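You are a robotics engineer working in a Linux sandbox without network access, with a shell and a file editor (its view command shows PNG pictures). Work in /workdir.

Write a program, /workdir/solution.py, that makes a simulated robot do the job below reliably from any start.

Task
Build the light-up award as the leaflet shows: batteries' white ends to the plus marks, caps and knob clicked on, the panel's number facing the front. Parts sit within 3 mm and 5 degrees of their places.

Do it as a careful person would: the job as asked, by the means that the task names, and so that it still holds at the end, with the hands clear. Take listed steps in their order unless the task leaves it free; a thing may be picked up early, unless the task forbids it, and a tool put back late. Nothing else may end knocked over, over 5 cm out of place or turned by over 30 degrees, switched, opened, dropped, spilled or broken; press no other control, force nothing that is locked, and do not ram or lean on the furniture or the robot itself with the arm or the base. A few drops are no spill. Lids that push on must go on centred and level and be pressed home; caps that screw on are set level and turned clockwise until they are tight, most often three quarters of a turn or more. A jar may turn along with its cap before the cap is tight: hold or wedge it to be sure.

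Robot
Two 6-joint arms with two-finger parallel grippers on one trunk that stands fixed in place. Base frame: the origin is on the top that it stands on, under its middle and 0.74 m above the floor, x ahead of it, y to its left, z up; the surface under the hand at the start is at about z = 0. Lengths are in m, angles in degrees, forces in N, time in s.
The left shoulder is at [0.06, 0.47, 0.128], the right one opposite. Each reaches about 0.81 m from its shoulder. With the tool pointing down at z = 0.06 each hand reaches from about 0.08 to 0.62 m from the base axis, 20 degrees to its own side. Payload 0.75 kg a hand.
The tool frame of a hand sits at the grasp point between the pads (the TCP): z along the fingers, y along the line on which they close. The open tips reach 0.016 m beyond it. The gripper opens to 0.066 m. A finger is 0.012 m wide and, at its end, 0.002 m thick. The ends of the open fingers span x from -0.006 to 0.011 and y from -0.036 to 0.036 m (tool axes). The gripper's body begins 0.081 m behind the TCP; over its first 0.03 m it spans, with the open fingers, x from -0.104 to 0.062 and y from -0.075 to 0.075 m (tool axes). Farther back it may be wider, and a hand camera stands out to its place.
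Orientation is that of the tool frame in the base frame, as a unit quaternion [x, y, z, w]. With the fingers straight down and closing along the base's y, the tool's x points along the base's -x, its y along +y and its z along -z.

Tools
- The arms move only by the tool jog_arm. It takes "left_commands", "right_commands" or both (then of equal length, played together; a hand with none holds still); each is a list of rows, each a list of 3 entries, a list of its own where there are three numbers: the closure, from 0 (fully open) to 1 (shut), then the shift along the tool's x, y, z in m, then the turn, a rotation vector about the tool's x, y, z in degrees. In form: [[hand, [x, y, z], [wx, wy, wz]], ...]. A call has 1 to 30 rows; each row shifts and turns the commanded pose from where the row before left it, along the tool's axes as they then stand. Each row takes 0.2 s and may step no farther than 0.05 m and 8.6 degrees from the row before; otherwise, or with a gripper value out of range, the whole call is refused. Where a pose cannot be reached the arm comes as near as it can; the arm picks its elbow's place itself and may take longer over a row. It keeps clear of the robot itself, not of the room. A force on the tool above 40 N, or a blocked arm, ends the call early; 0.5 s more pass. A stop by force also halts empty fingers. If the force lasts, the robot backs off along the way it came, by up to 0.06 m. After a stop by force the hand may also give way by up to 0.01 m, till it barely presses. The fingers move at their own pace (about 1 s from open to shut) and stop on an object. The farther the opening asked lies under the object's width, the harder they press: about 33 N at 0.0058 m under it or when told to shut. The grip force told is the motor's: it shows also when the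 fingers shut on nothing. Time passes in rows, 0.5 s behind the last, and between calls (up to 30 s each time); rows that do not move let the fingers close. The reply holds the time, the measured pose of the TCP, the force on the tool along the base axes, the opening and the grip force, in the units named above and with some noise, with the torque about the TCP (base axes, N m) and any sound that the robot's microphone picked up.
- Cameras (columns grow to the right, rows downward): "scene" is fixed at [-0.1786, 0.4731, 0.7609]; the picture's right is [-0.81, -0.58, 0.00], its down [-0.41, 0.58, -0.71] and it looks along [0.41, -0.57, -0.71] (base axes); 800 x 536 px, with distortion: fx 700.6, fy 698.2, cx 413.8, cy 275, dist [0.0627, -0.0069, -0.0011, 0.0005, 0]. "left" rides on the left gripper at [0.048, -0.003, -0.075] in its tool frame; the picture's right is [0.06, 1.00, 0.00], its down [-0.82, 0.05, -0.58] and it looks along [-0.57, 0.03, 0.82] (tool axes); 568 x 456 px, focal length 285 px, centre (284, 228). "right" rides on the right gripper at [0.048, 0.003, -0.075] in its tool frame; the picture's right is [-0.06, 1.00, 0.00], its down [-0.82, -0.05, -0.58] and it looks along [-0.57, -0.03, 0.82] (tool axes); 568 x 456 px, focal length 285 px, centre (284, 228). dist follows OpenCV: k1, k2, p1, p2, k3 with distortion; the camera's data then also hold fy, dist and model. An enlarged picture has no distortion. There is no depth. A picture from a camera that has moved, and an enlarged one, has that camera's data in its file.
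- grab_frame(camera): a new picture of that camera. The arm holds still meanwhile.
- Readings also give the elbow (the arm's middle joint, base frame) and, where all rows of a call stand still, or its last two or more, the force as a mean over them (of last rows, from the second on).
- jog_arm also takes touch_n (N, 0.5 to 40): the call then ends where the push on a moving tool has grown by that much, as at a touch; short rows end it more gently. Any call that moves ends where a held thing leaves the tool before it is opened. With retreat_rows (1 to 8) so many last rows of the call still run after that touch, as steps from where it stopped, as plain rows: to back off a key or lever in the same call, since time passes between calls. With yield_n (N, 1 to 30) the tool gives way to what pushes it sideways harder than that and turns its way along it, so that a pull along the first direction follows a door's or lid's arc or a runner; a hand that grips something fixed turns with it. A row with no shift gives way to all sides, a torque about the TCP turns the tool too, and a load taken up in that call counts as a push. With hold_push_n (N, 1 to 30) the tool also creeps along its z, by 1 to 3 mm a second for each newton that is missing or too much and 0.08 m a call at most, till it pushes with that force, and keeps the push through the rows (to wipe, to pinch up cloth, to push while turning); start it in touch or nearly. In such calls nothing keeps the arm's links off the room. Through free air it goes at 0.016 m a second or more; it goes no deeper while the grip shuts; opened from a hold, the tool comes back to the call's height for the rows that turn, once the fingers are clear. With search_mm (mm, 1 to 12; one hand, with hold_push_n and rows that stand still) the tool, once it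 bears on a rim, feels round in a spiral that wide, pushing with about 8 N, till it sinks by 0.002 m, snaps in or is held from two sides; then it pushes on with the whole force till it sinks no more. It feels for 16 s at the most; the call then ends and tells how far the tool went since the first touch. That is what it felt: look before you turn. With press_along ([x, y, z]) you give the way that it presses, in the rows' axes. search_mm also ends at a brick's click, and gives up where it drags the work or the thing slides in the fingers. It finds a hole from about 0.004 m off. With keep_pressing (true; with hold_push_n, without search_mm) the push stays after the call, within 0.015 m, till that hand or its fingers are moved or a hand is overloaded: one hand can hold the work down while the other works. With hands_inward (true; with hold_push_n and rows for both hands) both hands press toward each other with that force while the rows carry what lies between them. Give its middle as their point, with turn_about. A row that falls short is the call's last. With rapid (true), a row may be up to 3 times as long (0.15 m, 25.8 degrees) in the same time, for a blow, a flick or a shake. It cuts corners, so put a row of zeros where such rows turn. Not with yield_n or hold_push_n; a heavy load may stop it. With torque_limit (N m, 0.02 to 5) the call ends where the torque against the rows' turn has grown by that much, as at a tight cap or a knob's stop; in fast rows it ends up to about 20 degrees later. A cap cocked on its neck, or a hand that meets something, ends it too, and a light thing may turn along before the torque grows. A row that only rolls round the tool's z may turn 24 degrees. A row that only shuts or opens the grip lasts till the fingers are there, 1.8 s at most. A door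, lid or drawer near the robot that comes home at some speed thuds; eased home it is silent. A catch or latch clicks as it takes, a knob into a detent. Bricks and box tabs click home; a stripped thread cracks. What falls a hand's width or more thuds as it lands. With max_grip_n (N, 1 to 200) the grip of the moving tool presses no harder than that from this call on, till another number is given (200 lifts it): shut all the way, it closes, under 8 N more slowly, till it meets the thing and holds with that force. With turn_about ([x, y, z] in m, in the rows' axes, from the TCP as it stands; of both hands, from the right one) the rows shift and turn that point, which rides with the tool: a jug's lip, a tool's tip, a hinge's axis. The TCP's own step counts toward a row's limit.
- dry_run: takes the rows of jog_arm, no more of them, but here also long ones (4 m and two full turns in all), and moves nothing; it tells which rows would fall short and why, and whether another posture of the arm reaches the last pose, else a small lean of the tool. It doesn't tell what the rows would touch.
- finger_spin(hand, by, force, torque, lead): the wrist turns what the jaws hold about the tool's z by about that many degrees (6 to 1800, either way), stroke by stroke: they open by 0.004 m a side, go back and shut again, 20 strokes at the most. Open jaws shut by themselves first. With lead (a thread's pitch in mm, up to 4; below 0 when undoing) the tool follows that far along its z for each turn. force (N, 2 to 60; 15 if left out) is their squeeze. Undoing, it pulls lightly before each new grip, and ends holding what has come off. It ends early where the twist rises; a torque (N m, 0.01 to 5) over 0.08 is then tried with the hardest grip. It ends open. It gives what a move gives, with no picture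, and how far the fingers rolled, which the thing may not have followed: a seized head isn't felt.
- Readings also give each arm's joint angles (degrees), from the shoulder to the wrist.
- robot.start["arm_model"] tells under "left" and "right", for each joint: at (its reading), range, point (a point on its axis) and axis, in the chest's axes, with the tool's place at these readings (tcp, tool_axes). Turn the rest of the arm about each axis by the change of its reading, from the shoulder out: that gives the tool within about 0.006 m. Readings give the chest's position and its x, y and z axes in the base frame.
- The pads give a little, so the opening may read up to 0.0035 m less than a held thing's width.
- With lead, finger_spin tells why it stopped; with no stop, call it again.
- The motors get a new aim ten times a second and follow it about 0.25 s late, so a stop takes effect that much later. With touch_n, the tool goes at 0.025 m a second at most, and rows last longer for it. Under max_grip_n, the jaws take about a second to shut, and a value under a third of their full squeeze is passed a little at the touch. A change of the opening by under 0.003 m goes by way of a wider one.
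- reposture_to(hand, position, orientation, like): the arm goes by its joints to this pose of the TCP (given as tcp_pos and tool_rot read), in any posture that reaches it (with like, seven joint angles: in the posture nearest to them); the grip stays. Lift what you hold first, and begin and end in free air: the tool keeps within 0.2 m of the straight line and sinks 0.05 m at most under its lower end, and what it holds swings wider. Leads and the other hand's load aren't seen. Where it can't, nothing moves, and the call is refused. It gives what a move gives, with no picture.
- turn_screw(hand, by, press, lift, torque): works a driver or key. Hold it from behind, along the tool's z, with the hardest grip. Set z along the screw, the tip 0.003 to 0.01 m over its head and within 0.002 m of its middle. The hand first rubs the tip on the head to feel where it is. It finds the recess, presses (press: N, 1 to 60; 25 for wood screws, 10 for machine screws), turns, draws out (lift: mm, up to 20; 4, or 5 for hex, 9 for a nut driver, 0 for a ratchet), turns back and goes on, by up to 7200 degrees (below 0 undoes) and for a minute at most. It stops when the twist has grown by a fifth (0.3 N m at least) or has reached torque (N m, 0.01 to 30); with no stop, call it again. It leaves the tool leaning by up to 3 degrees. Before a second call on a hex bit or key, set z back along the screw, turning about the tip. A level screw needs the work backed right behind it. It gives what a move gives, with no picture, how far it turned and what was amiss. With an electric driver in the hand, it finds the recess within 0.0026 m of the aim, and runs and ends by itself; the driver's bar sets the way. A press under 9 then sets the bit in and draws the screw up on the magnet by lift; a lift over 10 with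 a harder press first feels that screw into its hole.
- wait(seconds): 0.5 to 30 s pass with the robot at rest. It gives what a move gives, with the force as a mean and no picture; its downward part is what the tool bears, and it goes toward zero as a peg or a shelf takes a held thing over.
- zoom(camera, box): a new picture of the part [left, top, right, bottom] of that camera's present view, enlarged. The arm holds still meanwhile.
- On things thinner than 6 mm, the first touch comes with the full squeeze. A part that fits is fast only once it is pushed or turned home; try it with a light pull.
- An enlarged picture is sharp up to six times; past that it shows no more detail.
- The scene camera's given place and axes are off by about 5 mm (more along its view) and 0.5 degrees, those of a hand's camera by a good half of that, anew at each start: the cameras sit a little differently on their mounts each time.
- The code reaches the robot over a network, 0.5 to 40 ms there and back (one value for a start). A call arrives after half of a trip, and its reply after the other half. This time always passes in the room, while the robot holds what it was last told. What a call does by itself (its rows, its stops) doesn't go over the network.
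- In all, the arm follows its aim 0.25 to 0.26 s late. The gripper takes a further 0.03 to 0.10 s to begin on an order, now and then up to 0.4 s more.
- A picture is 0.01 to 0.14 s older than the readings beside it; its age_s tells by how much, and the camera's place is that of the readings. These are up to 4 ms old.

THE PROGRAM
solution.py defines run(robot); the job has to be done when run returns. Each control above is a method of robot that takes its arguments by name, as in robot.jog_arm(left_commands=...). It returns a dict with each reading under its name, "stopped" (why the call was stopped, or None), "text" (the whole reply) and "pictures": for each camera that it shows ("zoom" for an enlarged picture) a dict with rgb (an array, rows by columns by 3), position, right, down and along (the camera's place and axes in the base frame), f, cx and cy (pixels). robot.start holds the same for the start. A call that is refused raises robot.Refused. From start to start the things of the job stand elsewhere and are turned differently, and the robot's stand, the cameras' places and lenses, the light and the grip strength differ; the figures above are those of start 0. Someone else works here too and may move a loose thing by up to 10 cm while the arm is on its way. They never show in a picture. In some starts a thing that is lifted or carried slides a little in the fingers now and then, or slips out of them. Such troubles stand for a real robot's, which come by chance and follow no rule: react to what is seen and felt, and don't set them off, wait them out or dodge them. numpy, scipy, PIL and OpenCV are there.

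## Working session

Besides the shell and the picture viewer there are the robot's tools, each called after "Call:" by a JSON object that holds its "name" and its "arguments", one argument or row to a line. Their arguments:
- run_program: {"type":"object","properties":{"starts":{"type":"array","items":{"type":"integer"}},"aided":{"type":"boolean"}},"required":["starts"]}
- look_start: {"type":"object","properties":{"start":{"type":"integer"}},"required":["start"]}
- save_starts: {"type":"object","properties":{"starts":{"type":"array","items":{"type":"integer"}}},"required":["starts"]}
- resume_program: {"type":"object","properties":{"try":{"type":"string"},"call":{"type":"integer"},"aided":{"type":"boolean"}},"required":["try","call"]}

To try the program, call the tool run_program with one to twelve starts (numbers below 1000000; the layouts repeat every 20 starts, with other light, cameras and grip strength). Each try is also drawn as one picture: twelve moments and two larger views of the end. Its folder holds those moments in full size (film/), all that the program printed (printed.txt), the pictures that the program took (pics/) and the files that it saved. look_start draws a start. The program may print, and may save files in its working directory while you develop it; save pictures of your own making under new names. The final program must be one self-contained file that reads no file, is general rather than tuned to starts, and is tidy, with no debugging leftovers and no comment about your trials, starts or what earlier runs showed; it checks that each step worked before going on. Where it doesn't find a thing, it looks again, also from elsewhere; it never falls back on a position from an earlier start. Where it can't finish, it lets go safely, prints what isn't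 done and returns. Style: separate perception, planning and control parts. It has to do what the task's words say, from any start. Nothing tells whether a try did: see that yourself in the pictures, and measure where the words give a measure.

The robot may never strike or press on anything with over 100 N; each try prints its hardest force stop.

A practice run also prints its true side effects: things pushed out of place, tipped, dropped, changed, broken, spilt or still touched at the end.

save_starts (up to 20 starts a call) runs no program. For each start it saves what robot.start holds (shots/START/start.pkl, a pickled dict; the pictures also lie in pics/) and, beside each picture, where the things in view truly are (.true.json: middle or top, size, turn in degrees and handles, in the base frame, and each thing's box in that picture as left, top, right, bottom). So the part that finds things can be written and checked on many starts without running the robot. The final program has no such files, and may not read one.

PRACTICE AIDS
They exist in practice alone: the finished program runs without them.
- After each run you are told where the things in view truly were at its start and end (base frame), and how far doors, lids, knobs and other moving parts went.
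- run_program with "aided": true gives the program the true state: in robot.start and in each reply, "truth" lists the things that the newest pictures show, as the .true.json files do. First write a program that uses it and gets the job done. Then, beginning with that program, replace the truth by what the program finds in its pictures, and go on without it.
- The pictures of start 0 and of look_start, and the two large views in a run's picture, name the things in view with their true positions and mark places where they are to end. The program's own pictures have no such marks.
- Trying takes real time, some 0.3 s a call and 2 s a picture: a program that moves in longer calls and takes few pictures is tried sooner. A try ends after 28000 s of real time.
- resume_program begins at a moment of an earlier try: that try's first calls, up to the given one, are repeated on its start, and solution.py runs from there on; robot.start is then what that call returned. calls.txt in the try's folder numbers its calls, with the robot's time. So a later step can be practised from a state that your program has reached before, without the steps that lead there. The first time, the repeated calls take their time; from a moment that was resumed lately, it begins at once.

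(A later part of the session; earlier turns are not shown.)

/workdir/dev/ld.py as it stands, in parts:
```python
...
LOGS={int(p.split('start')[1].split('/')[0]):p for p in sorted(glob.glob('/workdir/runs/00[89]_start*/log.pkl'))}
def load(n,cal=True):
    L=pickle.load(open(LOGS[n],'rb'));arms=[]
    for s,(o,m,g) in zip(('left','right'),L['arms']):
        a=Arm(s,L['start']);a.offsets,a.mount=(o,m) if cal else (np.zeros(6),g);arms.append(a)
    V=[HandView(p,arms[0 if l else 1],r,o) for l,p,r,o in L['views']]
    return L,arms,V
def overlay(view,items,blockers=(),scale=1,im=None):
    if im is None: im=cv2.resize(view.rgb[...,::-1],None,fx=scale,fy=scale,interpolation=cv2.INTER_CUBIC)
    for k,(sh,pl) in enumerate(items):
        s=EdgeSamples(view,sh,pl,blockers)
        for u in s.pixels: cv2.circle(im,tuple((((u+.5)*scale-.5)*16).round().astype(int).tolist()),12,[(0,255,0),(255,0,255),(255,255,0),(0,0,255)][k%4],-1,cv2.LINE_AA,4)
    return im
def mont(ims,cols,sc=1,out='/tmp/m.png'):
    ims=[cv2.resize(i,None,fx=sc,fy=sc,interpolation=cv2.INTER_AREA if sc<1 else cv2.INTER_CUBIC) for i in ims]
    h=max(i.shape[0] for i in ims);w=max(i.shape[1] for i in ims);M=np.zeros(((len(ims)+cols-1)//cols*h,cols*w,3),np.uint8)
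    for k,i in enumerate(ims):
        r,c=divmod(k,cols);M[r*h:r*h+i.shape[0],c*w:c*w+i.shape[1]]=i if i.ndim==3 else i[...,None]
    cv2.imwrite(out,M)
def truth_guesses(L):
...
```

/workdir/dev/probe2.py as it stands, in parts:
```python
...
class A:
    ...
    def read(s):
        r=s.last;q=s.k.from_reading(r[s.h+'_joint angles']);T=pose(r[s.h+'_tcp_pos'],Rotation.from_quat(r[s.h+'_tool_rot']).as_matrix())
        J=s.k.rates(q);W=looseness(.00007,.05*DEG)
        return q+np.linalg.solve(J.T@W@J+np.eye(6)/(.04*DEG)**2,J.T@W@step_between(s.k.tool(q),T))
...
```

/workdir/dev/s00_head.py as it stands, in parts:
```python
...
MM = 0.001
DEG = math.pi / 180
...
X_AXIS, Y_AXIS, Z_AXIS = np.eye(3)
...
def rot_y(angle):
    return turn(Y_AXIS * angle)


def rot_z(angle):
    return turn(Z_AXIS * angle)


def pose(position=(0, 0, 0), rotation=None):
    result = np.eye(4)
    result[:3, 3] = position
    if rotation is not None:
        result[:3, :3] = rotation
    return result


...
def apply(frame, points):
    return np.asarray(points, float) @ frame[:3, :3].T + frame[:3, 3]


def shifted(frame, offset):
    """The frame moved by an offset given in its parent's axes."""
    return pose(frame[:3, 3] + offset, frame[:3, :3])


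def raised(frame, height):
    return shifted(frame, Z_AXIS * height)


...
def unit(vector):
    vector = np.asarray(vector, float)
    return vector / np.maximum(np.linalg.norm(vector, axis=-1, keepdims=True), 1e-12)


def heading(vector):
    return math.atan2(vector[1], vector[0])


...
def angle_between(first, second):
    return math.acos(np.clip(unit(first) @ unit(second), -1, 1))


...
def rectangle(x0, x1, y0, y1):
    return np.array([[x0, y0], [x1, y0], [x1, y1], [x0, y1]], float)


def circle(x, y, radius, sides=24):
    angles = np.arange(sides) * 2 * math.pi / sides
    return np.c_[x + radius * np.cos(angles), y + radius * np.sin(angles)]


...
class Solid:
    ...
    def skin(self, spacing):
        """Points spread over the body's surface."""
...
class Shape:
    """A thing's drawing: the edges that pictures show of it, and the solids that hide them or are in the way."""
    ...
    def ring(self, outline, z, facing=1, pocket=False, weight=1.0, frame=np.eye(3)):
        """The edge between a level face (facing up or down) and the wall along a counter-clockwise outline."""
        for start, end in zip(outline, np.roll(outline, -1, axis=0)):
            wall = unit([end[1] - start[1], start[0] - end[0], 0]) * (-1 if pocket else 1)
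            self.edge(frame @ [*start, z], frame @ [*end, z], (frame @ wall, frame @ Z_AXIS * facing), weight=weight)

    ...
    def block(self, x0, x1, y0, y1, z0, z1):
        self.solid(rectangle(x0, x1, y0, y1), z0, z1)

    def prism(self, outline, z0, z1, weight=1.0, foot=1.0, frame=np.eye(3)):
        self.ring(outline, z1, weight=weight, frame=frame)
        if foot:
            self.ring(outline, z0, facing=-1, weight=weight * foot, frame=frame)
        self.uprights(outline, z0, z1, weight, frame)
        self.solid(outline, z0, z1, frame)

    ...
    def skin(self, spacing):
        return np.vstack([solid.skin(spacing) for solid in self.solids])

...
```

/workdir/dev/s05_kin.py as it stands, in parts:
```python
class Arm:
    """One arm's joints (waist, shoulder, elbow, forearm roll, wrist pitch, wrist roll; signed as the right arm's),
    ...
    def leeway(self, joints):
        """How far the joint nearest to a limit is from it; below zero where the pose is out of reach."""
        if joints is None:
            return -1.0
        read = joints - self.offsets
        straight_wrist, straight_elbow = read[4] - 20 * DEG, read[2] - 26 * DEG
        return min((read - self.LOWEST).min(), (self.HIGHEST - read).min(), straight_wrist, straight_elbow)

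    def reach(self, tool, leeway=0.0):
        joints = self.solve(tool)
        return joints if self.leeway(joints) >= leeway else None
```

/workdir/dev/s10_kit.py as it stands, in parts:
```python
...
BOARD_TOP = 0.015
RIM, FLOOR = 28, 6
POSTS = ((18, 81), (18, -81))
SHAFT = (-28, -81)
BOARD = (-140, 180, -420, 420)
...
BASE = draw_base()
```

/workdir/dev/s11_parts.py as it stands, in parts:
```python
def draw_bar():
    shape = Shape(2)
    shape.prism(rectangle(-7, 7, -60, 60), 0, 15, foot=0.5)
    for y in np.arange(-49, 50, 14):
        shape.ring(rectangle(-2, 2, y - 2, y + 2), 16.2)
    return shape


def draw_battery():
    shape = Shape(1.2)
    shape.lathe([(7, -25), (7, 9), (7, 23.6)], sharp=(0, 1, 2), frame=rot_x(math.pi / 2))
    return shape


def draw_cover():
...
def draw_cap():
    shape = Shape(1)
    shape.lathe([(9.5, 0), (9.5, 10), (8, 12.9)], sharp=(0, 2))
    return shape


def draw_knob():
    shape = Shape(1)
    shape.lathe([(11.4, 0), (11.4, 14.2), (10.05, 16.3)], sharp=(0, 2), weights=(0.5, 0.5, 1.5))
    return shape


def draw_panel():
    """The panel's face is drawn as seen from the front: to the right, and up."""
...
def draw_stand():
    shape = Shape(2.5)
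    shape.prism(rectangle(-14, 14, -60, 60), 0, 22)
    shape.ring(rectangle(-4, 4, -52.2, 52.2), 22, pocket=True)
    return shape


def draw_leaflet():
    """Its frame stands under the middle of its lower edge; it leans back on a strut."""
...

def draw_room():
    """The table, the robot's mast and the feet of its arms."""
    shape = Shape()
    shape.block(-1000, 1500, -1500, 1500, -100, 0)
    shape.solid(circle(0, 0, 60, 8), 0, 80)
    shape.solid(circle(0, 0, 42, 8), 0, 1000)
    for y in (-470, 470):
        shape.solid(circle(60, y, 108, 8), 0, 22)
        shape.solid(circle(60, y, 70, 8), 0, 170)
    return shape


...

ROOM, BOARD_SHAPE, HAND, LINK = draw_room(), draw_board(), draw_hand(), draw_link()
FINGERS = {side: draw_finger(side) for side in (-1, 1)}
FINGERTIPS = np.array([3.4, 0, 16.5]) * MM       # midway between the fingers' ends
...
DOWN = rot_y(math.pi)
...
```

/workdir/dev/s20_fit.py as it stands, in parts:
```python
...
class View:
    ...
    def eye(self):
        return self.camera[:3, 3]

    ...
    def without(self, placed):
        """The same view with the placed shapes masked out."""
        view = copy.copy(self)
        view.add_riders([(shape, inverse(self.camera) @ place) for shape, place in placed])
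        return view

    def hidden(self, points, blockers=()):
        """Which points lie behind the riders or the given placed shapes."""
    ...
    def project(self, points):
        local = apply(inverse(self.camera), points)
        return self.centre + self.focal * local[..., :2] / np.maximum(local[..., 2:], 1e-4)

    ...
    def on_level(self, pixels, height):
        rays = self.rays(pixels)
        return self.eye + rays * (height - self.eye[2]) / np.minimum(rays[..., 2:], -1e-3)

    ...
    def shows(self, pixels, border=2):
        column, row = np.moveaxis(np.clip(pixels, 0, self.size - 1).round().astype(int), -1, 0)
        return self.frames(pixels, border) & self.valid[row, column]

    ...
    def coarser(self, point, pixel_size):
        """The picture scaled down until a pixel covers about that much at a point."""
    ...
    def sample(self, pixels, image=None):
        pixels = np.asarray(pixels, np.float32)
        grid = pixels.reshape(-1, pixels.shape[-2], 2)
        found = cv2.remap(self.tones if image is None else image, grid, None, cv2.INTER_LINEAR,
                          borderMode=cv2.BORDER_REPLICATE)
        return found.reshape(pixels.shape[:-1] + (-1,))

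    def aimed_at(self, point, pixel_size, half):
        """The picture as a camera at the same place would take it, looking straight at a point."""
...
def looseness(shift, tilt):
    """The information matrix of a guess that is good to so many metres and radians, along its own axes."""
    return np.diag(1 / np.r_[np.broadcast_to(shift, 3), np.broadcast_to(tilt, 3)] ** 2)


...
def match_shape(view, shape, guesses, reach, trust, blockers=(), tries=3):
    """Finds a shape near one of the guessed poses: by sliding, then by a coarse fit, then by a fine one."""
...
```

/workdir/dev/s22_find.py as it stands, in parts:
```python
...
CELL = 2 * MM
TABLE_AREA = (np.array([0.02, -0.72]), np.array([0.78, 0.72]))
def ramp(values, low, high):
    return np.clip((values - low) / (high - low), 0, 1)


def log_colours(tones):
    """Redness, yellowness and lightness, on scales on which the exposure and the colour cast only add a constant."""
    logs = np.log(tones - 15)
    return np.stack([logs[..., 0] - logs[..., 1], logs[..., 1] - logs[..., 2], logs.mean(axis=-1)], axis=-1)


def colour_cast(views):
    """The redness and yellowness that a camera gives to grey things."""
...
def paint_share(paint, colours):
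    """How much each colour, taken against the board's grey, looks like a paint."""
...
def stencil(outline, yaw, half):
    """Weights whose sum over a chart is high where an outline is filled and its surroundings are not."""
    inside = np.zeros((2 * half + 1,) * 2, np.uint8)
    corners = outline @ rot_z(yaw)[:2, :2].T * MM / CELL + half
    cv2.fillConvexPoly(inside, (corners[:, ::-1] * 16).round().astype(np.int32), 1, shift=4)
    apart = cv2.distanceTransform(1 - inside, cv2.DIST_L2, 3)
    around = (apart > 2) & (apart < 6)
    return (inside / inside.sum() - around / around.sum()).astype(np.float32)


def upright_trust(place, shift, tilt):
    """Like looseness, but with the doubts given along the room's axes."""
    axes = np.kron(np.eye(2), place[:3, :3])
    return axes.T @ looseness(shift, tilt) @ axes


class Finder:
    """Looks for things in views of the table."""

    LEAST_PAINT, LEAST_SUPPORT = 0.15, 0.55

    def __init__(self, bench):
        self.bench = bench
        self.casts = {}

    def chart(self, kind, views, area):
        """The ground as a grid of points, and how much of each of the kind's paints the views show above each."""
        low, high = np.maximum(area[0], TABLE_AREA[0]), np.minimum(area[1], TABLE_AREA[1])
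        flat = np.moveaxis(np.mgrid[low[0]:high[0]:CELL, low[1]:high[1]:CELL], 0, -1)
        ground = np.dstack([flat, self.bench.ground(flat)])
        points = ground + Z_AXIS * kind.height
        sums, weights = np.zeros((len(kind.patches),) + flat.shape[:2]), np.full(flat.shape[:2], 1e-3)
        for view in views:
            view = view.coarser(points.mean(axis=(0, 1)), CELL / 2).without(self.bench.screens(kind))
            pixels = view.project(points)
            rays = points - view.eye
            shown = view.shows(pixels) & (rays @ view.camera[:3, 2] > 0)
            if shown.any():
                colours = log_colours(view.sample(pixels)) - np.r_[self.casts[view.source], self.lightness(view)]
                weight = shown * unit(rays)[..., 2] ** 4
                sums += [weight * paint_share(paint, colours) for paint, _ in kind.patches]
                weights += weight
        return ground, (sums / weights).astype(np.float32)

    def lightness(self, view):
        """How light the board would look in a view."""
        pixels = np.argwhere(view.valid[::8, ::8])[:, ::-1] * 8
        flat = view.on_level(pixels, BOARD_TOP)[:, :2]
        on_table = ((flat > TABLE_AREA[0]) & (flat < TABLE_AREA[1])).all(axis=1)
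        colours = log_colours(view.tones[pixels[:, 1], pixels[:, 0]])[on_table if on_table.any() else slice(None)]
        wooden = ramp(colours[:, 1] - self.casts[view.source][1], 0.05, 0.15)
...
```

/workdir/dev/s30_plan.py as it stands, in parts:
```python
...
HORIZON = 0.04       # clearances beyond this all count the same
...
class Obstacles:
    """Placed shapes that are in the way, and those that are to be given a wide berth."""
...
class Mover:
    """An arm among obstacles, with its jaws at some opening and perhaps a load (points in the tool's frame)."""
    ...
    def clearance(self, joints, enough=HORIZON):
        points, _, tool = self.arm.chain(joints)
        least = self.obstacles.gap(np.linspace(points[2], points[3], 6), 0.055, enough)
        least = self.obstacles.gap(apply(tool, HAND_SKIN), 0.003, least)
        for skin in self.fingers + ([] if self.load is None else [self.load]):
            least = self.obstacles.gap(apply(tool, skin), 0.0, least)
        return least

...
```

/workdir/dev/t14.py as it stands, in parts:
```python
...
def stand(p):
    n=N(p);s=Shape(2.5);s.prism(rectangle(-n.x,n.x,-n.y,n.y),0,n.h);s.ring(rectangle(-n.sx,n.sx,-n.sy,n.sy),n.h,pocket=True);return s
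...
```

View /tmp/m.png

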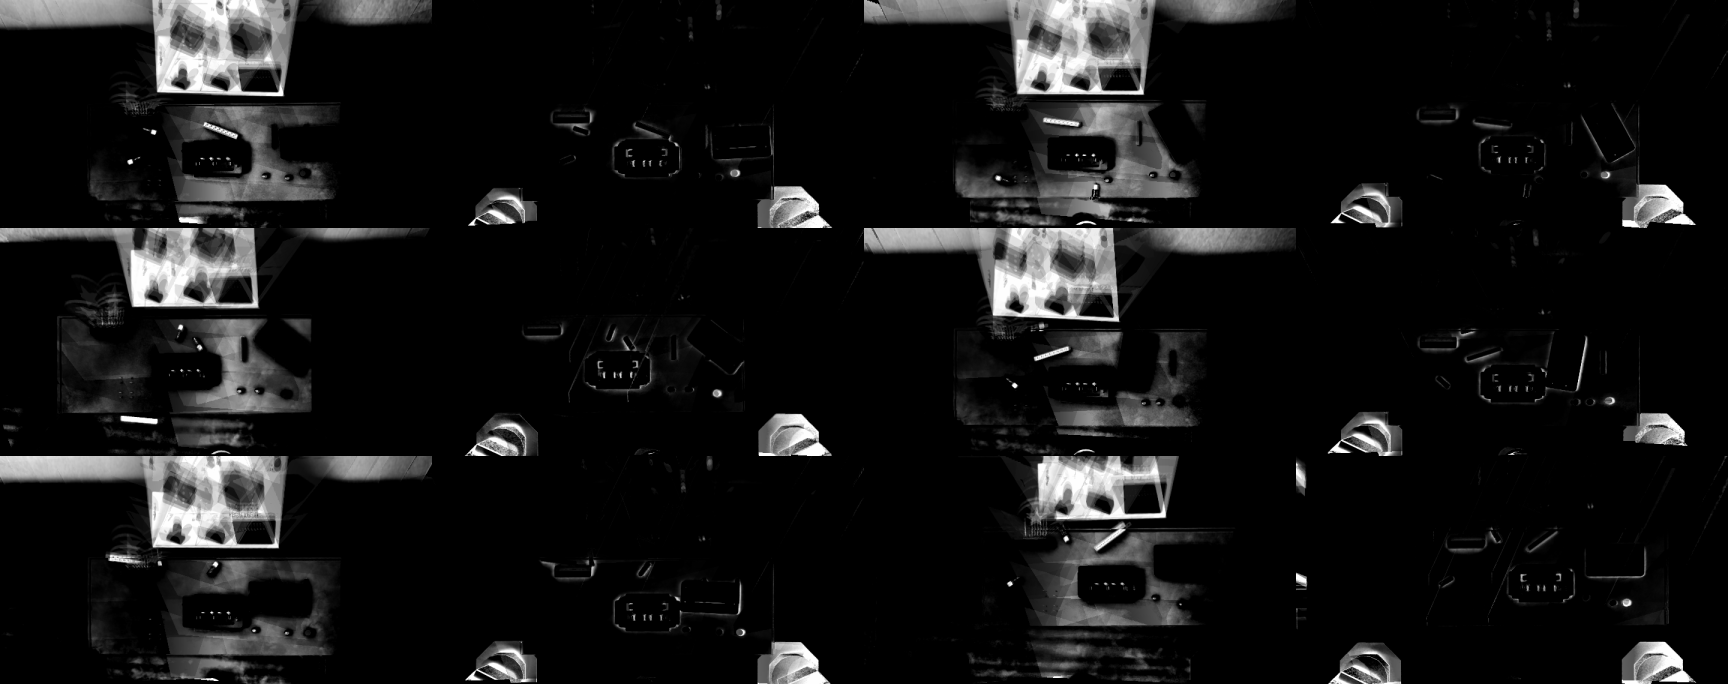

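```bash
cd /workdir/dev && cat > s12_kinds.py <<'E'


class Kind:
    """A kind of thing: its drawing, its look from above as (paint, outline) patches, the yaws at which that look is
    sought, and the poses in which the thing rests on the ground under it."""

    def __init__(self, name, shape, patches, yaws, rests):
        self.name, self.shape, self.patches, self.rests = name, shape, patches, rests
        self.yaws = np.array(yaws) * DEG
        corners = shape.corners()
        self.middle = (corners.min(axis=0) + corners.max(axis=0)) / 2
        self.radius = np.linalg.norm(corners - self.middle, axis=1).max()


def at(x=0, y=0, z=0, rotation=None):
    return pose(np.array([x, y, z]) * MM, rotation)


HALF_TURN = at(rotation=rot_z(math.pi))

BASE_KIND = Kind('base', BASE, [('walnut', rectangle(-51, 51, -95, 95))], range(0, 180, 5), [at(), HALF_TURN])
LEAFLET = Kind('leaflet', draw_leaflet(), [('paper', rectangle(4, 14, -210, 210))], range(-30, 31, 2), [at()])
STAND = Kind('stand', draw_stand(), [('pine', rectangle(-14, 14, -60, 60))], range(0, 180, 10), [at()])
BAR = Kind('LED bar', draw_bar(), [('white', rectangle(-7, 7, -60, 60))], range(0, 180, 6), [at()])
BATTERY = Kind('battery', draw_battery(), [('teal', rectangle(-7, 7, -9, 25)), ('white', rectangle(-7, 7, -24, -9))],
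               range(0, 360, 12), [at(z=7)])
COVER = Kind('cover', draw_cover(), [('pine', rectangle(-51, 51, -95, 95))], range(0, 180, 5),
             [at(z=6), at(z=6) @ HALF_TURN])
CAP = Kind('cap', draw_cap(), [('brass', circle(0, 0, 9.5))], [0], [at()])
KNOB = Kind('knob', draw_knob(), [('dark', circle(0, 0, 11.4))], [0], [at()])
PANEL = Kind('panel', draw_panel(), [], [0], [at()])
E
python - <<'E'
s=open('/workdir/dev/s22_find.py').read()
i=s.index('def upright_trust');
head=s[:i].replace("return (inside / inside.sum() - around / around.sum())","return (inside / inside.sum() - 1.2 * around / around.sum())")
head+='''def upright_trust(place, shift, tilt):
    """Like looseness, but with the doubts given along the room's axes."""
    axes = np.kron(np.eye(2), place[:3, :3])
    return axes.T @ looseness(shift, tilt) @ axes


def board_lightness(view, cast):
    """How light the board would look in a view."""
    pixels = np.argwhere(view.valid[::8, ::8])[:, ::-1] * 8
    flat = view.on_level(pixels, BOARD_TOP)[:, :2]
    on_table = ((flat > TABLE_AREA[0]) & (flat < TABLE_AREA[1])).all(axis=1)
    colours = log_colours(view.tones[pixels[:, 1], pixels[:, 0]])[on_table if on_table.any() else slice(None)]
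    return np.percentile(colours[:, 2] - 0.15 * ramp(colours[:, 1] - cast[1], 0.05, 0.15), 45)


class Chart:
    """Some views of the table, laid together as a map of colours in which things are sought."""

    HEIGHT = 11 * MM
    LEAST_PAINT, LEAST_SUPPORT = 0.12, 0.55

    def __init__(self, bench, views, area=TABLE_AREA):
        self.views, self.screens = views, bench.screens()
        low, high = np.maximum(area[0], TABLE_AREA[0]), np.minimum(area[1], TABLE_AREA[1])
        flat = np.moveaxis(np.mgrid[low[0]:high[0]:CELL, low[1]:high[1]:CELL], 0, -1)
        self.ground = np.dstack([flat, bench.ground(flat)])
        self.layers, self.weights = [], np.full(flat.shape[:2], 1e-3)
        points = self.ground + Z_AXIS * self.HEIGHT
        for view in views:
            view = view.coarser(points.mean(axis=(0, 1)), CELL / 2).without(self.screens)
            pixels, cast = view.project(points), bench.casts[view.source]
            shown = view.shows(pixels)
            if shown.any():
                colours = log_colours(view.sample(pixels)[shown]) - np.r_[cast, board_lightness(view, cast)]
                weight = unit(points[shown] - view.eye)[:, 2] ** 4
                self.layers.append((shown, weight, colours.astype(np.float32)))
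                self.weights[shown] += weight

    def paint(self, name):
        total = np.zeros_like(self.weights)
        for shown, weight, colours in self.layers:
            total[shown] += weight * paint_share(name, colours)
        return (total / self.weights).astype(np.float32)

    def spots(self, kind):
        """The places where the paints look most like the kind: (score, frame on the ground), best first."""
        paints = [self.paint(name) for name, _ in kind.patches]
        extent = max(np.linalg.norm(outline, axis=1).max() for _, outline in kind.patches) * MM
        best, yaws = np.full(self.weights.shape, -1, np.float32), np.zeros(self.weights.shape)
        for yaw in kind.yaws:
            scores = [np.maximum(cv2.filter2D(paint, -1, stencil(outline, yaw, int(extent / CELL) + 7),
                                              borderType=cv2.BORDER_CONSTANT), 0)
                      for paint, (_, outline) in zip(paints, kind.patches)]
            score = scores[0] * (0.5 + 0.5 * scores[-1] if len(scores) > 1 else 1)
            yaws[score > best] = yaw
            best = np.maximum(best, score)
        while best.max() > self.LEAST_PAINT:
            index = np.unravel_index(best.argmax(), best.shape)
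            yield float(best[index]), pose(self.ground[index], rot_z(yaws[index]))
            apart = np.linalg.norm(self.ground[..., :2] - self.ground[index][:2], axis=2)
            best[apart < max(0.6 * extent, 0.014)] = -1

    def best_views(self, kind, place, count):
        """The views that show most of a placed thing, and show it largest."""
        points = apply(place, kind.shape.edges[::5, :3])

        def merit(view):
            shown = view.shows(view.project(points)) & ~view.hidden(points, self.screens)
            ray = place[:3, 3] - view.eye
            return shown.mean() ** 3 * view.focal * -unit(ray)[2] / np.linalg.norm(ray)

        merits = np.array([merit(view) for view in self.views])
        return [self.views[index] for index in np.argsort(-merits)[:count] if merits[index] > 0]

    def confirm(self, kind, spot):
        """The best fit of the kind's edges near a spot."""
        yaws = (0, -4 * DEG, 4 * DEG) if len(kind.yaws) > 1 else (0,)
        guesses = [spot @ pose(rotation=rot_z(yaw)) @ rest for rest in kind.rests for yaw in yaws]
        trust = upright_trust(guesses[0], [0.02, 0.02, 0.004], np.array([2, 2, 10]) * DEG)
        fits = [match_shape(view, kind.shape, guesses, 0.008 + 0.1 * kind.radius, trust, self.screens)
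                for view in self.best_views(kind, guesses[0], 2)]
        return max(fits, key=lambda fit: fit.support * fit.count, default=None)

    def find(self, kind, taken=()):
        """The fit of the likeliest thing of a kind that is at none of the taken places, or None."""
        best, best_merit = None, 0.0
        free = ((score, spot) for score, spot in self.spots(kind)
                if all(np.linalg.norm(spot[:2, 3] - place[:2, 3]) > 0.013 for place in taken))
        for score, spot in itertools.islice(free, 5):
            if score <= best_merit:
                break
            fit = self.confirm(kind, spot)
            if fit and fit.support > self.LEAST_SUPPORT and score * fit.support ** 2 > best_merit:
                best, best_merit = fit, score * fit.support ** 2
        return best
'''
open('/workdir/dev/s22_find.py','w').write(head)
s=open('/workdir/dev/s11_parts.py').read()
s=s.replace('''    shape.prism(rectangle(-7, 7, -60, 60), 0, 15, foot=0.5)
    for y in np.arange(-49, 50, 14):
        shape.ring(rectangle(-2, 2, y - 2, y + 2), 16.2)
''','''    shape.prism(rectangle(-7, 7, -60, 60), 0, 15, foot=0.5)
''')
s=s.replace('''def draw_room():
    """The table, the robot's mast and the feet of its arms."""
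    shape = Shape()
    shape.block(-1000, 1500, -1500, 1500, -100, 0)
''','''def draw_table():
    shape = Shape()
    shape.block(-1000, 1500, -1500, 1500, -100, 0)
    return shape


def draw_trunk():
    """The robot's mast and the feet of its arms."""
    shape = Shape()
''').replace("ROOM, BOARD_SHAPE, HAND, LINK = draw_room(),","TABLE, TRUNK, BOARD_SHAPE, HAND, LINK = draw_table(), draw_trunk(),")
open('/workdir/dev/s11_parts.py','w').write(s)
E
cat > tb.py <<'E'
exec(open('/workdir/dev/ld.py').read())
class B:
    base=None;leaflet=None
    def __init__(s): s.casts={}
    def ground(s,flat):
        if s.base is None: return np.full(flat.shape[:-1],BOARD_TOP)
        l=(flat-s.base[:2,3])@s.base[:2,:2]/MM
        return BOARD_TOP*((l[...,0]>BOARD[0])&(l[...,0]<BOARD[1])&(np.abs(l[...,1])<BOARD[3]))
    def screens(s): return [(TRUNK,np.eye(4))]+([] if s.leaflet is None else [(LEAFLET.shape,s.leaflet)])
E
cat > t31.py <<'E'
exec(open('/workdir/dev/tb.py').read())
import sys
for n in list(LOGS)[int(sys.argv[1])::2]:
    L,arms,V=load(n);G=truth_guesses(L);b=B();S=[]
    for a in arms:
        vs=[v for v in V if v.arm is a][:8];b.casts[a.side]=colour_cast(vs);S+=vs
    b.base=L['base'];print(n,end=' ');t0=time.time();C=Chart(b,S)
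    for kind in(LEAFLET,BASE_KIND,STAND,BAR,BATTERY,COVER,CAP,KNOB):
        tr=[g[0] for _,k,g in G if k is kind];sp=list(itertools.islice(C.spots(kind),6))
        d=lambda p:min([np.linalg.norm(p[:2,3]-t[:2,3])*1e3 for t in tr]+[999])
        good=[s for s,p in sp if d(p)<25];bad=[s for s,p in sp if d(p)>=25]
        taken=[];o=''
        for t in range(max(1,len(tr))):
            f=C.find(kind,taken=taken)
            if f: taken.append(f.place);o+=' %.2f/%d'%(f.support,d(f.place))
            else: o+=' NONE'
        if kind is LEAFLET and f: b.leaflet=f.place;C=Chart(b,S)
        print('%s %.2f>%.2f%s |'%(kind.name[-4:],min(good[:len(tr)]+[9]),max(bad+[0]),o),end=' ')
    print('%.0fs'%(time.time()-t0))
E
export OMP_NUM_THREADS=1 OPENBLAS_NUM_THREADS=1; python t31.py 0 > /tmp/a & python t31.py 1 > /tmp/b; wait; cat /tmp/a /tmp/b
```

```text
106 flet 0.55>0.42 0.99/1 | base 0.81>0.38 0.92/1 | tand 0.69>0.49 0.94/0 |  bar 0.28>0.23 0.77/10 | tery 0.70>0.00 0.98/0 0.90/0 | over 0.88>0.41 0.97/1 | cap 0.50>0.20 0.87/2 0.84/0 | knob 0.76>0.62 0.97/2 | 8s
101 flet 0.61>0.45 0.99/1 | base 0.80>0.39 0.88/0 | tand 0.69>0.51 0.94/2 |  bar 0.75>0.48 1.00/2 | tery 0.59>0.17 0.97/0 0.98/3 | over 0.87>0.42 0.79/1 | cap 0.34>0.16 0.93/1 0.79/1 | knob 0.64>0.62 0.94/1 | 8s
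104 flet 0.56>0.40 0.99/1 | base 0.77>0.45 0.93/1 | tand 0.58>0.45 0.87/1 |  bar 0.59>0.39 0.96/4 | tery 0.44>0.00 0.86/2 0.99/4 | over 0.87>0.41 0.94/2 | cap 0.37>0.22 0.84/2 0.91/2 | knob 0.51>0.25 0.95/2 | 8s
109 flet 9.00>0.45 1.00/999 | base 0.81>0.41 0.91/0 | tand 0.71>0.45 0.94/0 |  bar 0.78>0.51 0.87/1 | tery 0.62>0.00 0.91/3 0.90/2 | over 0.87>0.39 0.88/6 | cap 0.34>0.22 0.94/5 0.91/6 | knob 0.70>0.27 0.95/3 | 8s
115 flet 0.55>0.41 0.99/1 | base 0.76>0.45 0.89/0 | tand 0.62>0.40 0.86/1 |  bar 0.66>0.42 0.93/3 | tery 0.47>0.18 0.86/0 0.94/6 | over 0.76>0.41 0.91/1 | cap 0.41>0.20 0.96/1 0.89/1 | knob 0.41>0.22 0.97/3 | 8s
118 flet 9.00>0.51 1.00/0 | base 0.80>0.39 0.91/0 | tand 0.68>0.47 0.96/0 |  bar 0.58>0.40 0.99/2 | tery 0.51>0.19 0.98/0 0.93/0 | over 0.97>0.43 0.80/1 | cap 0.47>0.19 0.88/1 0.83/1 | knob 0.68>0.59 0.96/0 | 8s
100 flet 0.59>0.40 1.00/0 | base 0.75>0.37 0.91/0 | tand 0.59>0.44 0.87/1 |  bar 0.59>0.38 0.95/1 | tery 0.68>0.00 0.92/1 0.90/1 | over 0.88>0.41 0.94/3 | cap 0.33>0.22 0.76/2 0.63/2 | knob 0.41>0.25 0.93/3 | 8s
103 flet 0.58>0.41 0.99/1 | base 0.73>0.39 0.91/0 | tand 0.59>0.44 0.82/4 |  bar 0.54>0.34 0.94/4 | tery 0.48>0.00 0.84/1 0.85/1 | over 0.86>0.41 0.89/2 | cap 0.39>0.17 0.99/1 0.98/6 | knob 0.44>0.27 0.95/2 | 8s
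108 flet 0.45>0.37 0.98/0 | base 0.74>0.39 0.93/1 | tand 0.68>0.44 0.93/1 |  bar 0.92>0.59 0.65/10 | tery 0.45>0.18 0.99/1 0.99/3 | over 0.92>0.42 0.96/2 | cap 0.50>0.18 0.96/2 0.87/2 | knob 0.64>0.39 0.96/0 | 8s
112 flet 0.45>0.34 0.99/0 | base 0.80>0.41 0.91/0 | tand 0.64>0.49 0.91/1 |  bar 0.96>0.61 0.69/7 | tery 0.60>0.18 0.97/1 0.92/1 | over 0.87>0.42 0.86/0 | cap 0.32>0.17 0.98/3 0.73/0 | knob 0.60>0.26 0.90/1 | 8s
117 flet 0.56>0.40 0.99/1 | base 0.73>0.39 0.93/1 | tand 0.54>0.52 0.84/0 |  bar 0.41>0.34 0.85/2 | tery 0.41>0.19 0.96/1 0.90/7 | over 0.76>0.37 0.95/1 | cap 0.38>0.17 0.90/1 0.80/0 | knob 0.46>0.30 0.98/3 | 8s
```

```bash
cd /workdir/dev && python - <<'E'
exec(open('/workdir/dev/tb.py').read())
ims=[]
for n in (106,108,112,117):
    L,arms,V=load(n);G=truth_guesses(L);b=B();S=[]
    for a in arms:
        vs=[v for v in V if v.arm is a][:8];b.casts[a.side]=colour_cast(vs);S+=vs
    b.base=L['base'];b.leaflet=[g[0] for _,k,g in G if k is LEAFLET][0];C=Chart(b,S);f=C.find(BAR);C.views=V
    for v in C.best_views(BAR,f.place,4):
        c=v.aimed_at(f.place[:3,3],.0004,190);g=match_shape(v,BAR.shape,[f.place],.01,looseness(.004,.05));ims.append(overlay(c,[(BAR.shape,g.place)]));print(n,'%.2f'%g.support,end='; ')
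mont(ims,4,1)
E
```

```text
106 0.67; 106 0.74; 106 0.90; 106 0.66; 108 0.66; 108 0.65; 108 0.82; 108 0.71; 112 0.69; 112 0.95; 112 0.57; 112 0.93; 117 0.85; 117 0.67; 117 0.82; 117 0.80; 
```

View /tmp/m.png

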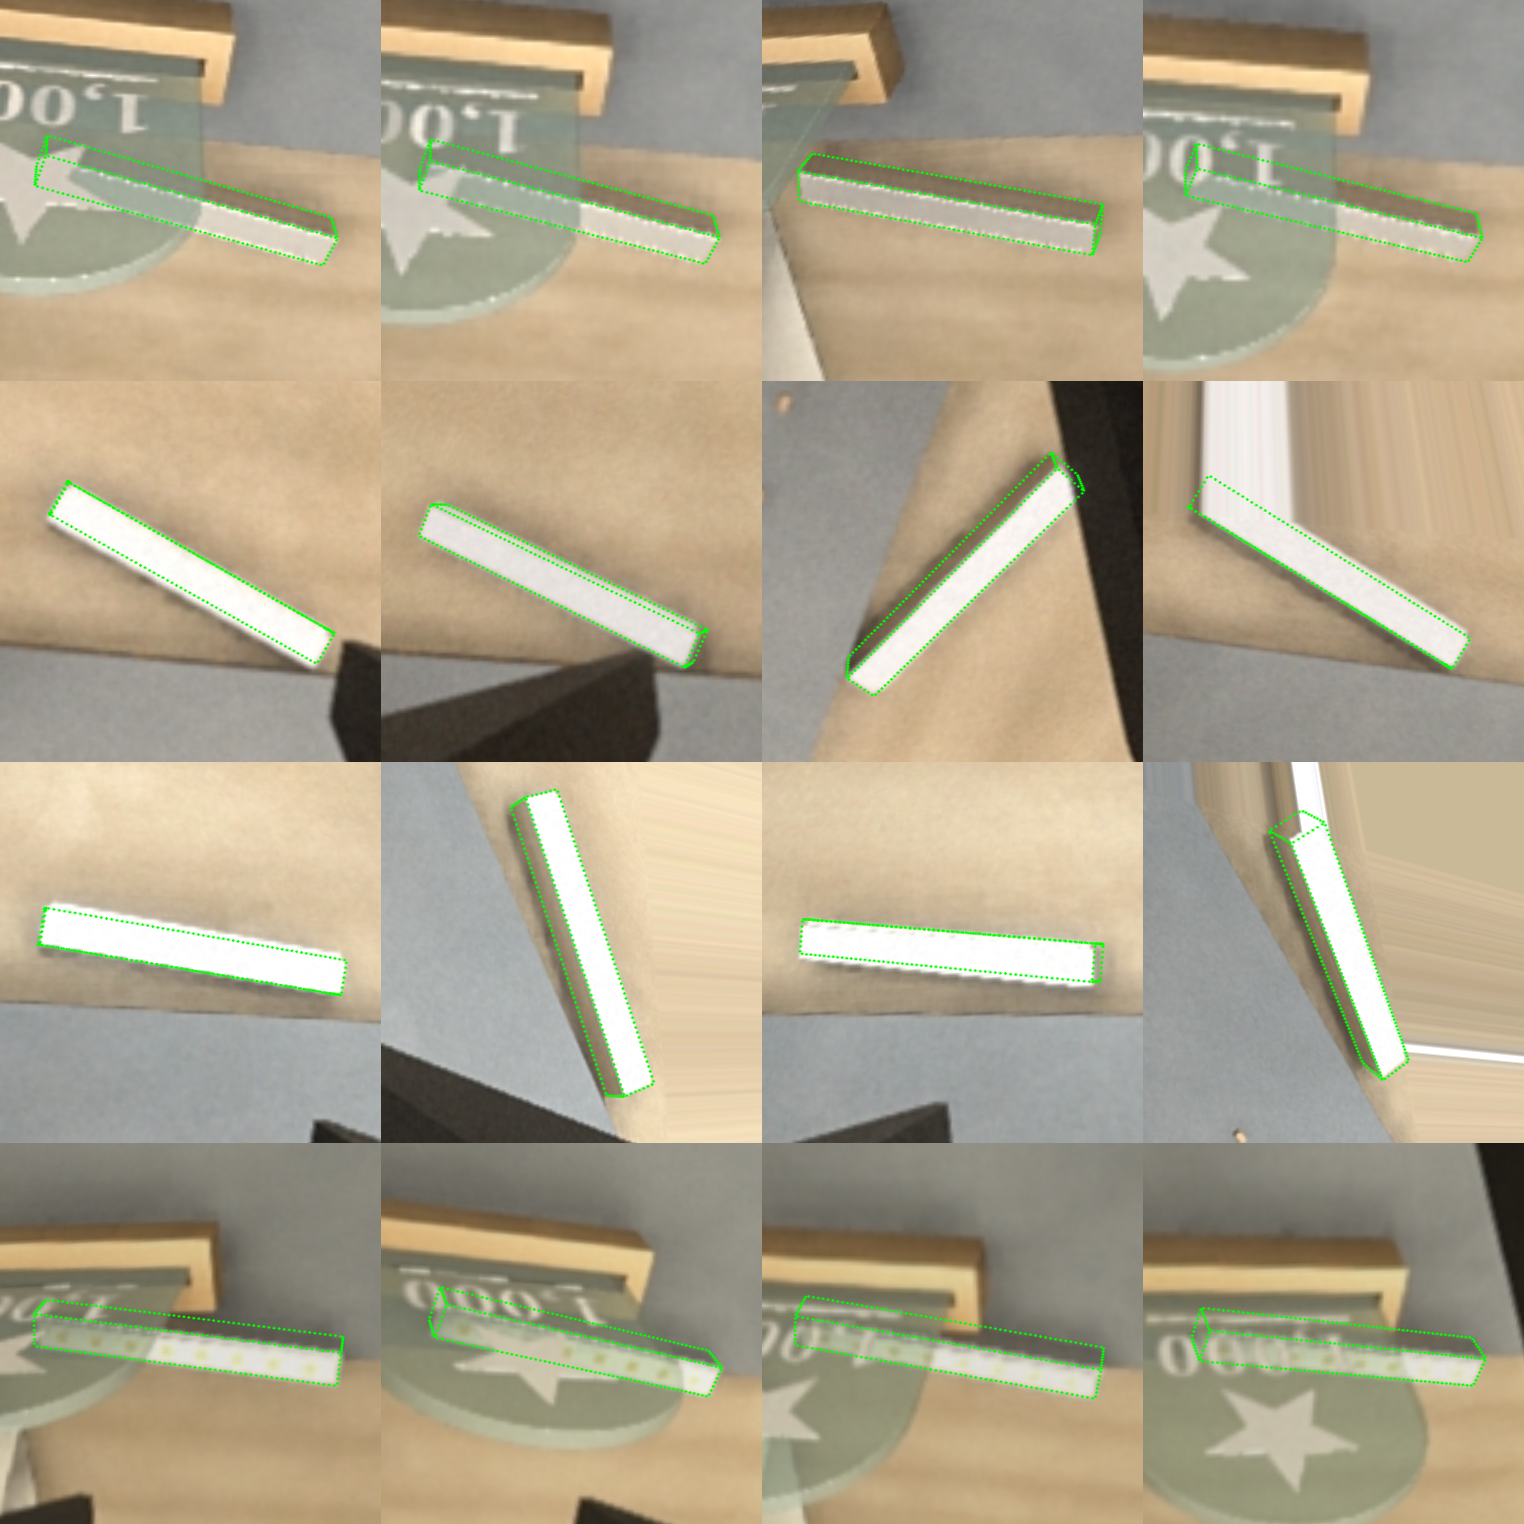

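```bash
cd /workdir/dev && cat > s12_kinds.py <<'E'


def at(x=0, y=0, z=0, rotation=None):
    return pose(np.array([x, y, z]) * MM, rotation)


class Kind:
    """A kind of thing: its drawing, its look from above as (paint, outline) patches, the yaws at which that look is
    sought, and the poses in which the thing rests on the ground under it."""

    def __init__(self, name, shape, patches, yaws, rests):
        self.name, self.shape, self.patches, self.rests = name, shape, patches, rests
        self.yaws = np.array(yaws) * DEG
        corners = shape.corners()
        self.middle = (corners.min(axis=0) + corners.max(axis=0)) / 2
        self.radius = np.linalg.norm(corners - self.middle, axis=1).max()


class Part(Kind):
    """A kind of part of the kit, which the fingers pinch across its own x.

    tips: where the fingertips may go; twins: the turns that leave the part as it is; seats: where it belongs, in the
    base's frame; lead_in: how far above its seat it first meets it; push: the force that sends it home."""

    def __init__(self, *look, width, tips, twins, seats, lead_in, push):
        super().__init__(*look)
        self.width, self.twins, self.seats, self.lead_in, self.push = width * MM, twins, seats, lead_in * MM, push
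        self.skin = self.shape.skin(8 * MM)
        self.grips = sorted(((pinch(*tip, side, tilt * DEG), (tilt / 20) ** 2 + 0.3 * rank)
                             for rank, tip in enumerate(tips) for side in (-1, 1) for tilt in range(-40, 41, 10)),
                            key=lambda grip: grip[1])


def pinch(x, y, z, side, tilt):
    """The tool's pose on a part, with its camera toward one side along y and the fingertips' lowest corner at z."""
    rotation = rot_z(-side * math.pi / 2) @ DOWN @ rot_y(tilt)
    return at(x, y * side, z + 5 * abs(math.sin(tilt)), rotation) @ pose(-FINGERTIPS)


AS_IT_IS, HALF_TURN = at(), at(rotation=rot_z(math.pi))
ANY_YAW = [at(rotation=rot_z(yaw * DEG)) for yaw in range(0, 360, 15)]

BASE_KIND = Kind('base', BASE, [('walnut', rectangle(-51, 51, -95, 95))], range(0, 180, 5), [AS_IT_IS, HALF_TURN])
LEAFLET = Kind('leaflet', draw_leaflet(), [('paper', rectangle(4, 14, -210, 210))], range(-30, 31, 2), [AS_IT_IS])
STAND = Kind('stand', draw_stand(), [('pine', rectangle(-14, 14, -60, 60))], range(0, 180, 10), [AS_IT_IS])
BAR = Part('LED bar', draw_bar(), [('white', rectangle(-7, 7, -60, 60))], range(0, 180, 6), [AS_IT_IS],
           width=14, tips=[(0, 12, 4), (0, 30, 4), (0, -20, 4), (0, 45, 4)], twins=[AS_IT_IS, HALF_TURN],
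           seats=[at(18, 0, FLOOR)], lead_in=6.5, push=6)
BATTERY = Part('battery', draw_battery(), [('teal', rectangle(-7, 7, -9, 25)), ('white', rectangle(-7, 7, -24, -9))],
               range(0, 360, 12), [at(z=7)],
               width=14, tips=[(0, 0, -4.5)], twins=[AS_IT_IS],
               seats=[at(-18, 27.5, 15), at(-18, -27.5, 15)], lead_in=10, push=10)
COVER = Part('cover', draw_cover(), [('pine', rectangle(-51, 51, -95, 95))], range(0, 180, 5),
             [at(z=6), at(z=6) @ HALF_TURN],
             width=24, tips=[(18, 0, 10.5)], twins=[AS_IT_IS], seats=[at(z=RIM)], lead_in=16, push=8)
CAP = Part('cap', draw_cap(), [('brass', circle(0, 0, 9.5))], [0], [AS_IT_IS],
           width=19, tips=[(0, 0, 3.5)], twins=ANY_YAW, seats=[at(*post, 36) for post in POSTS], lead_in=8, push=22)
KNOB = Part('knob', draw_knob(), [('dark', circle(0, 0, 11.4))], [0], [AS_IT_IS],
            width=22.8, tips=[(0, 0, 5)], twins=ANY_YAW, seats=[at(*SHAFT, 36)], lead_in=9, push=22)
PANEL = Part('panel', draw_panel(), [], [0], [AS_IT_IS],
             width=6, tips=[(0, 12, 105)], twins=[AS_IT_IS], seats=[at(18, 0, 22)], lead_in=28, push=6)
ORDER = (BAR, BATTERY, COVER, CAP, KNOB, PANEL)


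class Thing:
    """Something on the table: where it was last seen, and its seat in the base's frame once it is built in."""

    def __init__(self, kind, place=None):
        self.kind, self.place, self.seat = kind, place, None


class Bench:
    """All that is known of the table."""

    def __init__(self):
        self.base, self.leaflet, self.stand = Thing(BASE_KIND), Thing(LEAFLET), Thing(STAND)
        self.parts = [Thing(kind) for kind in ORDER for _ in kind.seats]
        self.casts = {}

    def of_kind(self, kind):
        return [thing for thing in self.parts if thing.kind is kind]

    def placed(self, but=()):
        """The shapes of all known things, each with its pose."""
        return [(thing.kind.shape, thing.place) for thing in [self.base, self.leaflet, self.stand] + self.parts
                if thing.place is not None and thing not in but]

    def solids(self, but=()):
        board = [] if self.base.place is None else [(BOARD_SHAPE, self.base.place)]
        return [(TABLE, AS_IT_IS), (TRUNK, AS_IT_IS)] + board + self.placed(but)

    def screens(self):
        """What is left out of the pictures when things are sought."""
        return [(TRUNK, AS_IT_IS)] + ([] if self.leaflet.place is None else [(LEAFLET.shape, self.leaflet.place)])

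    def ground(self, flat):
        """The height of the table or the board at each point."""
        if self.base.place is None:
            return np.full(flat.shape[:-1], BOARD_TOP)
        x, y = np.moveaxis((flat - self.base.place[:2, 3]) @ self.base.place[:2, :2], -1, 0) / MM
        return BOARD_TOP * ((x > BOARD[0]) & (x < BOARD[1]) & (y > BOARD[2]) & (y < BOARD[3]))
E
cat > s32_grasp.py <<'E'


# ======================================================================================================================
# Planning: which hand takes a part, and how
# ======================================================================================================================

HOVER = 0.04            # the height above a grasp or a seat from which the hand looks at it
APPROACH_GAP = 0.014    # how much wider than a part the fingers stand as they come down on it
RELEASE_GAP = 0.008


class Handling:
    """A hand takes a part that lies at a start, with its tool at a pose in the part's frame, and brings it to a goal."""

    def __init__(self, arm, grip, start, goal, cost):
        self.arm, self.grip, self.start, self.goal, self.cost = arm, grip, start, goal, cost


def strain(mover, tool):
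    """How awkward it is to come down to a tool pose; infinite where it cannot be done."""
    postures = [mover.arm.reach(raised(tool, height), 2 * DEG) for height in (4 * MM, HOVER / 2, HOVER + 0.01)]
    if any(joints is None for joints in postures):
        return math.inf
    gap = HORIZON
    for joints in postures:
        gap = mover.clearance(joints, gap)
        if gap < 2 * MM:
            return math.inf
    return (4 * MM / gap) ** 2 + (6 * DEG / min(mover.arm.leeway(joints) for joints in postures)) ** 2


def easiest(mover, places, grip):
    """The least strain with which a grip can be had at one of some places, and that place."""
    return min(((strain(mover, place @ grip), place) for place in places), key=lambda option: option[0])


def plan_handling(arms, obstacles, kind, start, goal):
    """The easiest way to bring a part from a start to a goal in one go, or None."""
    best = None
    for (grip, cost), arm in itertools.product(kind.grips, arms):
        bound = best.cost if best else math.inf
        if cost >= bound:
            break
        taking, begin = easiest(Mover(arm, obstacles, kind.width + APPROACH_GAP),
                                [start @ twin for twin in kind.twins], grip)
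        if cost + taking < bound:
            leaving, end = easiest(Mover(arm, obstacles, kind.width + RELEASE_GAP),
                                   [goal @ twin for twin in kind.twins], grip)
            if cost + taking + leaving < bound:
                best = Handling(arm, grip, begin, end, cost + taking + leaving)
    return best
E
cat > t32.py <<'E'
exec(open('/workdir/dev/ld.py').read());exec(open('/workdir/dev/s32_grasp.py').read())
import json,sys
def bench_of(n):
    S=pickle.load(open(f'/workdir/shots/{n}/start.pkl','rb'));arms=[Arm(s,S) for s in('left','right')]
    T={}
    for c in('scene','left','right'):
        j=json.load(open(f'/workdir/shots/{n}/pics/000_{c}.true.json'));j=j if isinstance(j,list) else j.get('things',j.get('truth'))
        for t in j: T[(t['name'],tuple(t['centre']))]=t
    T=list(T.values());bd=[t for t in T if t['name']=='light kit board'][0]['centre']
    L=dict(truth=T,base=pose([bd[0]-.02,bd[1],.015]));G=truth_guesses(L);b=Bench();b.base.place=L['base']
    b.leaflet.place=pose([bd[0]+.195,bd[1],0]);b.stand.place=shifted(b.base.place,[.135,.25,0]);b.parts[-1].place=b.stand.place
    for _,k,g in G:
        if k is LEAFLET: b.leaflet.place=g[0]
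        for t in b.parts:
            if t.kind is k and t.place is None:
                t.place=g[0]
                if k is BAR and len(g)>1: t.place=pose(apply(g[0],[0,0,.008])-[0,0,.0075],rot_z(heading(g[0][:3,1])-math.pi/2))
                break
    return arms,b
if __name__=='__main__':
  for n in range(int(sys.argv[1]),20,2):
    arms,b=bench_of(n);print(n,end=': ');t0=time.time()
    for k in ORDER:
        for t,seat in zip(b.of_kind(k),k.seats):
            goal=b.base.place@seat
            if t.place is None: print('?',end=' | ');continue
            for fl in([AS_IT_IS,HALF_TURN] if k in(BATTERY,COVER) else [AS_IT_IS]):
                h=plan_handling(arms,Obstacles(b.solids([t])),k,t.place@fl,goal)
                print('%s%d/%.1f'%(h.arm.side[0],round(angle_between(h.grip[:3,2],-Z_AXIS)/DEG),h.cost) if h else 'NONE',end=' ')
            print(end='| ');t.place=goal
    print('%.0fs'%(time.time()-t0))
E
export OMP_NUM_THREADS=1 OPENBLAS_NUM_THREADS=1; python t32.py 0 > /tmp/a & python t32.py 1 > /tmp/b; wait; cat /tmp/a /tmp/b | sort -n
```

```text
0: r0/1.0 | l30/11.2 l30/4.0 | l0/1.3 l0/1.1 | r0/0.2 r0/0.2 | r10/1.1 | r0/0.6 | r0/0.5 | l0/0.2 | 1s
1: l20/2.4 | r10/1.5 r10/1.5 | r0/1.1 r0/1.1 | r0/0.2 r0/0.2 | r0/0.7 | r0/0.6 | r0/0.5 | l40/4.1 | 1s
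2: l0/1.0 | l10/1.5 l10/1.4 | r0/1.0 r0/1.0 | r0/0.2 r0/0.4 | r10/1.1 | r0/0.6 | r0/0.5 | l0/0.2 | 1s
3: l0/1.0 | l0/1.1 r0/1.1 | l0/1.1 l0/1.1 | r0/0.4 r0/0.2 | l0/0.9 | r0/0.6 | r0/0.5 | l0/0.2 | 1s
4: r0/1.0 | l20/2.8 l20/2.4 | l0/1.1 l0/1.1 | r0/0.2 r0/0.2 | r10/1.1 | r0/0.6 | r0/0.5 | l0/0.2 | 1s
6: l20/2.5 | r0/1.0 r0/1.0 | NONE l30/3.6 | r0/0.2 r0/0.2 | r0/0.7 | r0/0.6 | r0/0.5 | l40/4.1 | 1s
8: l0/1.1 | NONE NONE | l0/1.3 l0/1.3 | r10/0.5 r10/0.5 | l20/1.7 | r0/0.6 | r0/0.5 | l20/1.1 | 1s
10: l20/2.5 | l30/4.0 r30/3.7 | r0/1.0 r0/1.0 | r0/0.2 r0/0.2 | r0/0.7 | r0/0.6 | r0/0.5 | l40/4.1 | 1s
12: l0/1.2 | l0/1.1 l0/1.1 | l0/1.1 l0/1.1 | r20/1.4 r20/1.5 | l10/0.9 | r0/0.8 | r0/0.5 | l0/0.1 | 1s
14: l20/2.4 | r20/2.6 r20/2.6 | r0/1.1 r0/1.1 | r0/0.2 r0/0.2 | r0/0.7 | r0/0.6 | r0/0.5 | l40/4.1 | 1s
16: r0/1.0 | l10/1.5 l10/1.4 | r0/1.1 r0/1.0 | r0/0.2 r0/0.2 | r0/0.6 | r0/0.6 | r0/0.5 | l30/2.4 | 1s
18: r10/1.9 | r40/6.3 NONE | l30/3.7 NONE | r0/0.2 r0/0.2 | r0/0.7 | r0/0.6 | r0/0.5 | l40/4.1 | 1sTraceback (most recent call last):
  File "/workdir/dev/t32.py", line 22, in <module>
    arms,b=bench_of(n);print(n,end=': ');t0=time.time()
           ~~~~~~~~^^^
  File "/workdir/dev/t32.py", line 9, in bench_of
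    T=list(T.values());bd=[t for t in T if t['name']=='light kit board'][0]['centre']
                          ~~~~~~~~~~~~~~~~~~~~~~~~~~~~~~~~~~~~~~~~~~~~~~^^^
IndexError: list index out of range
```

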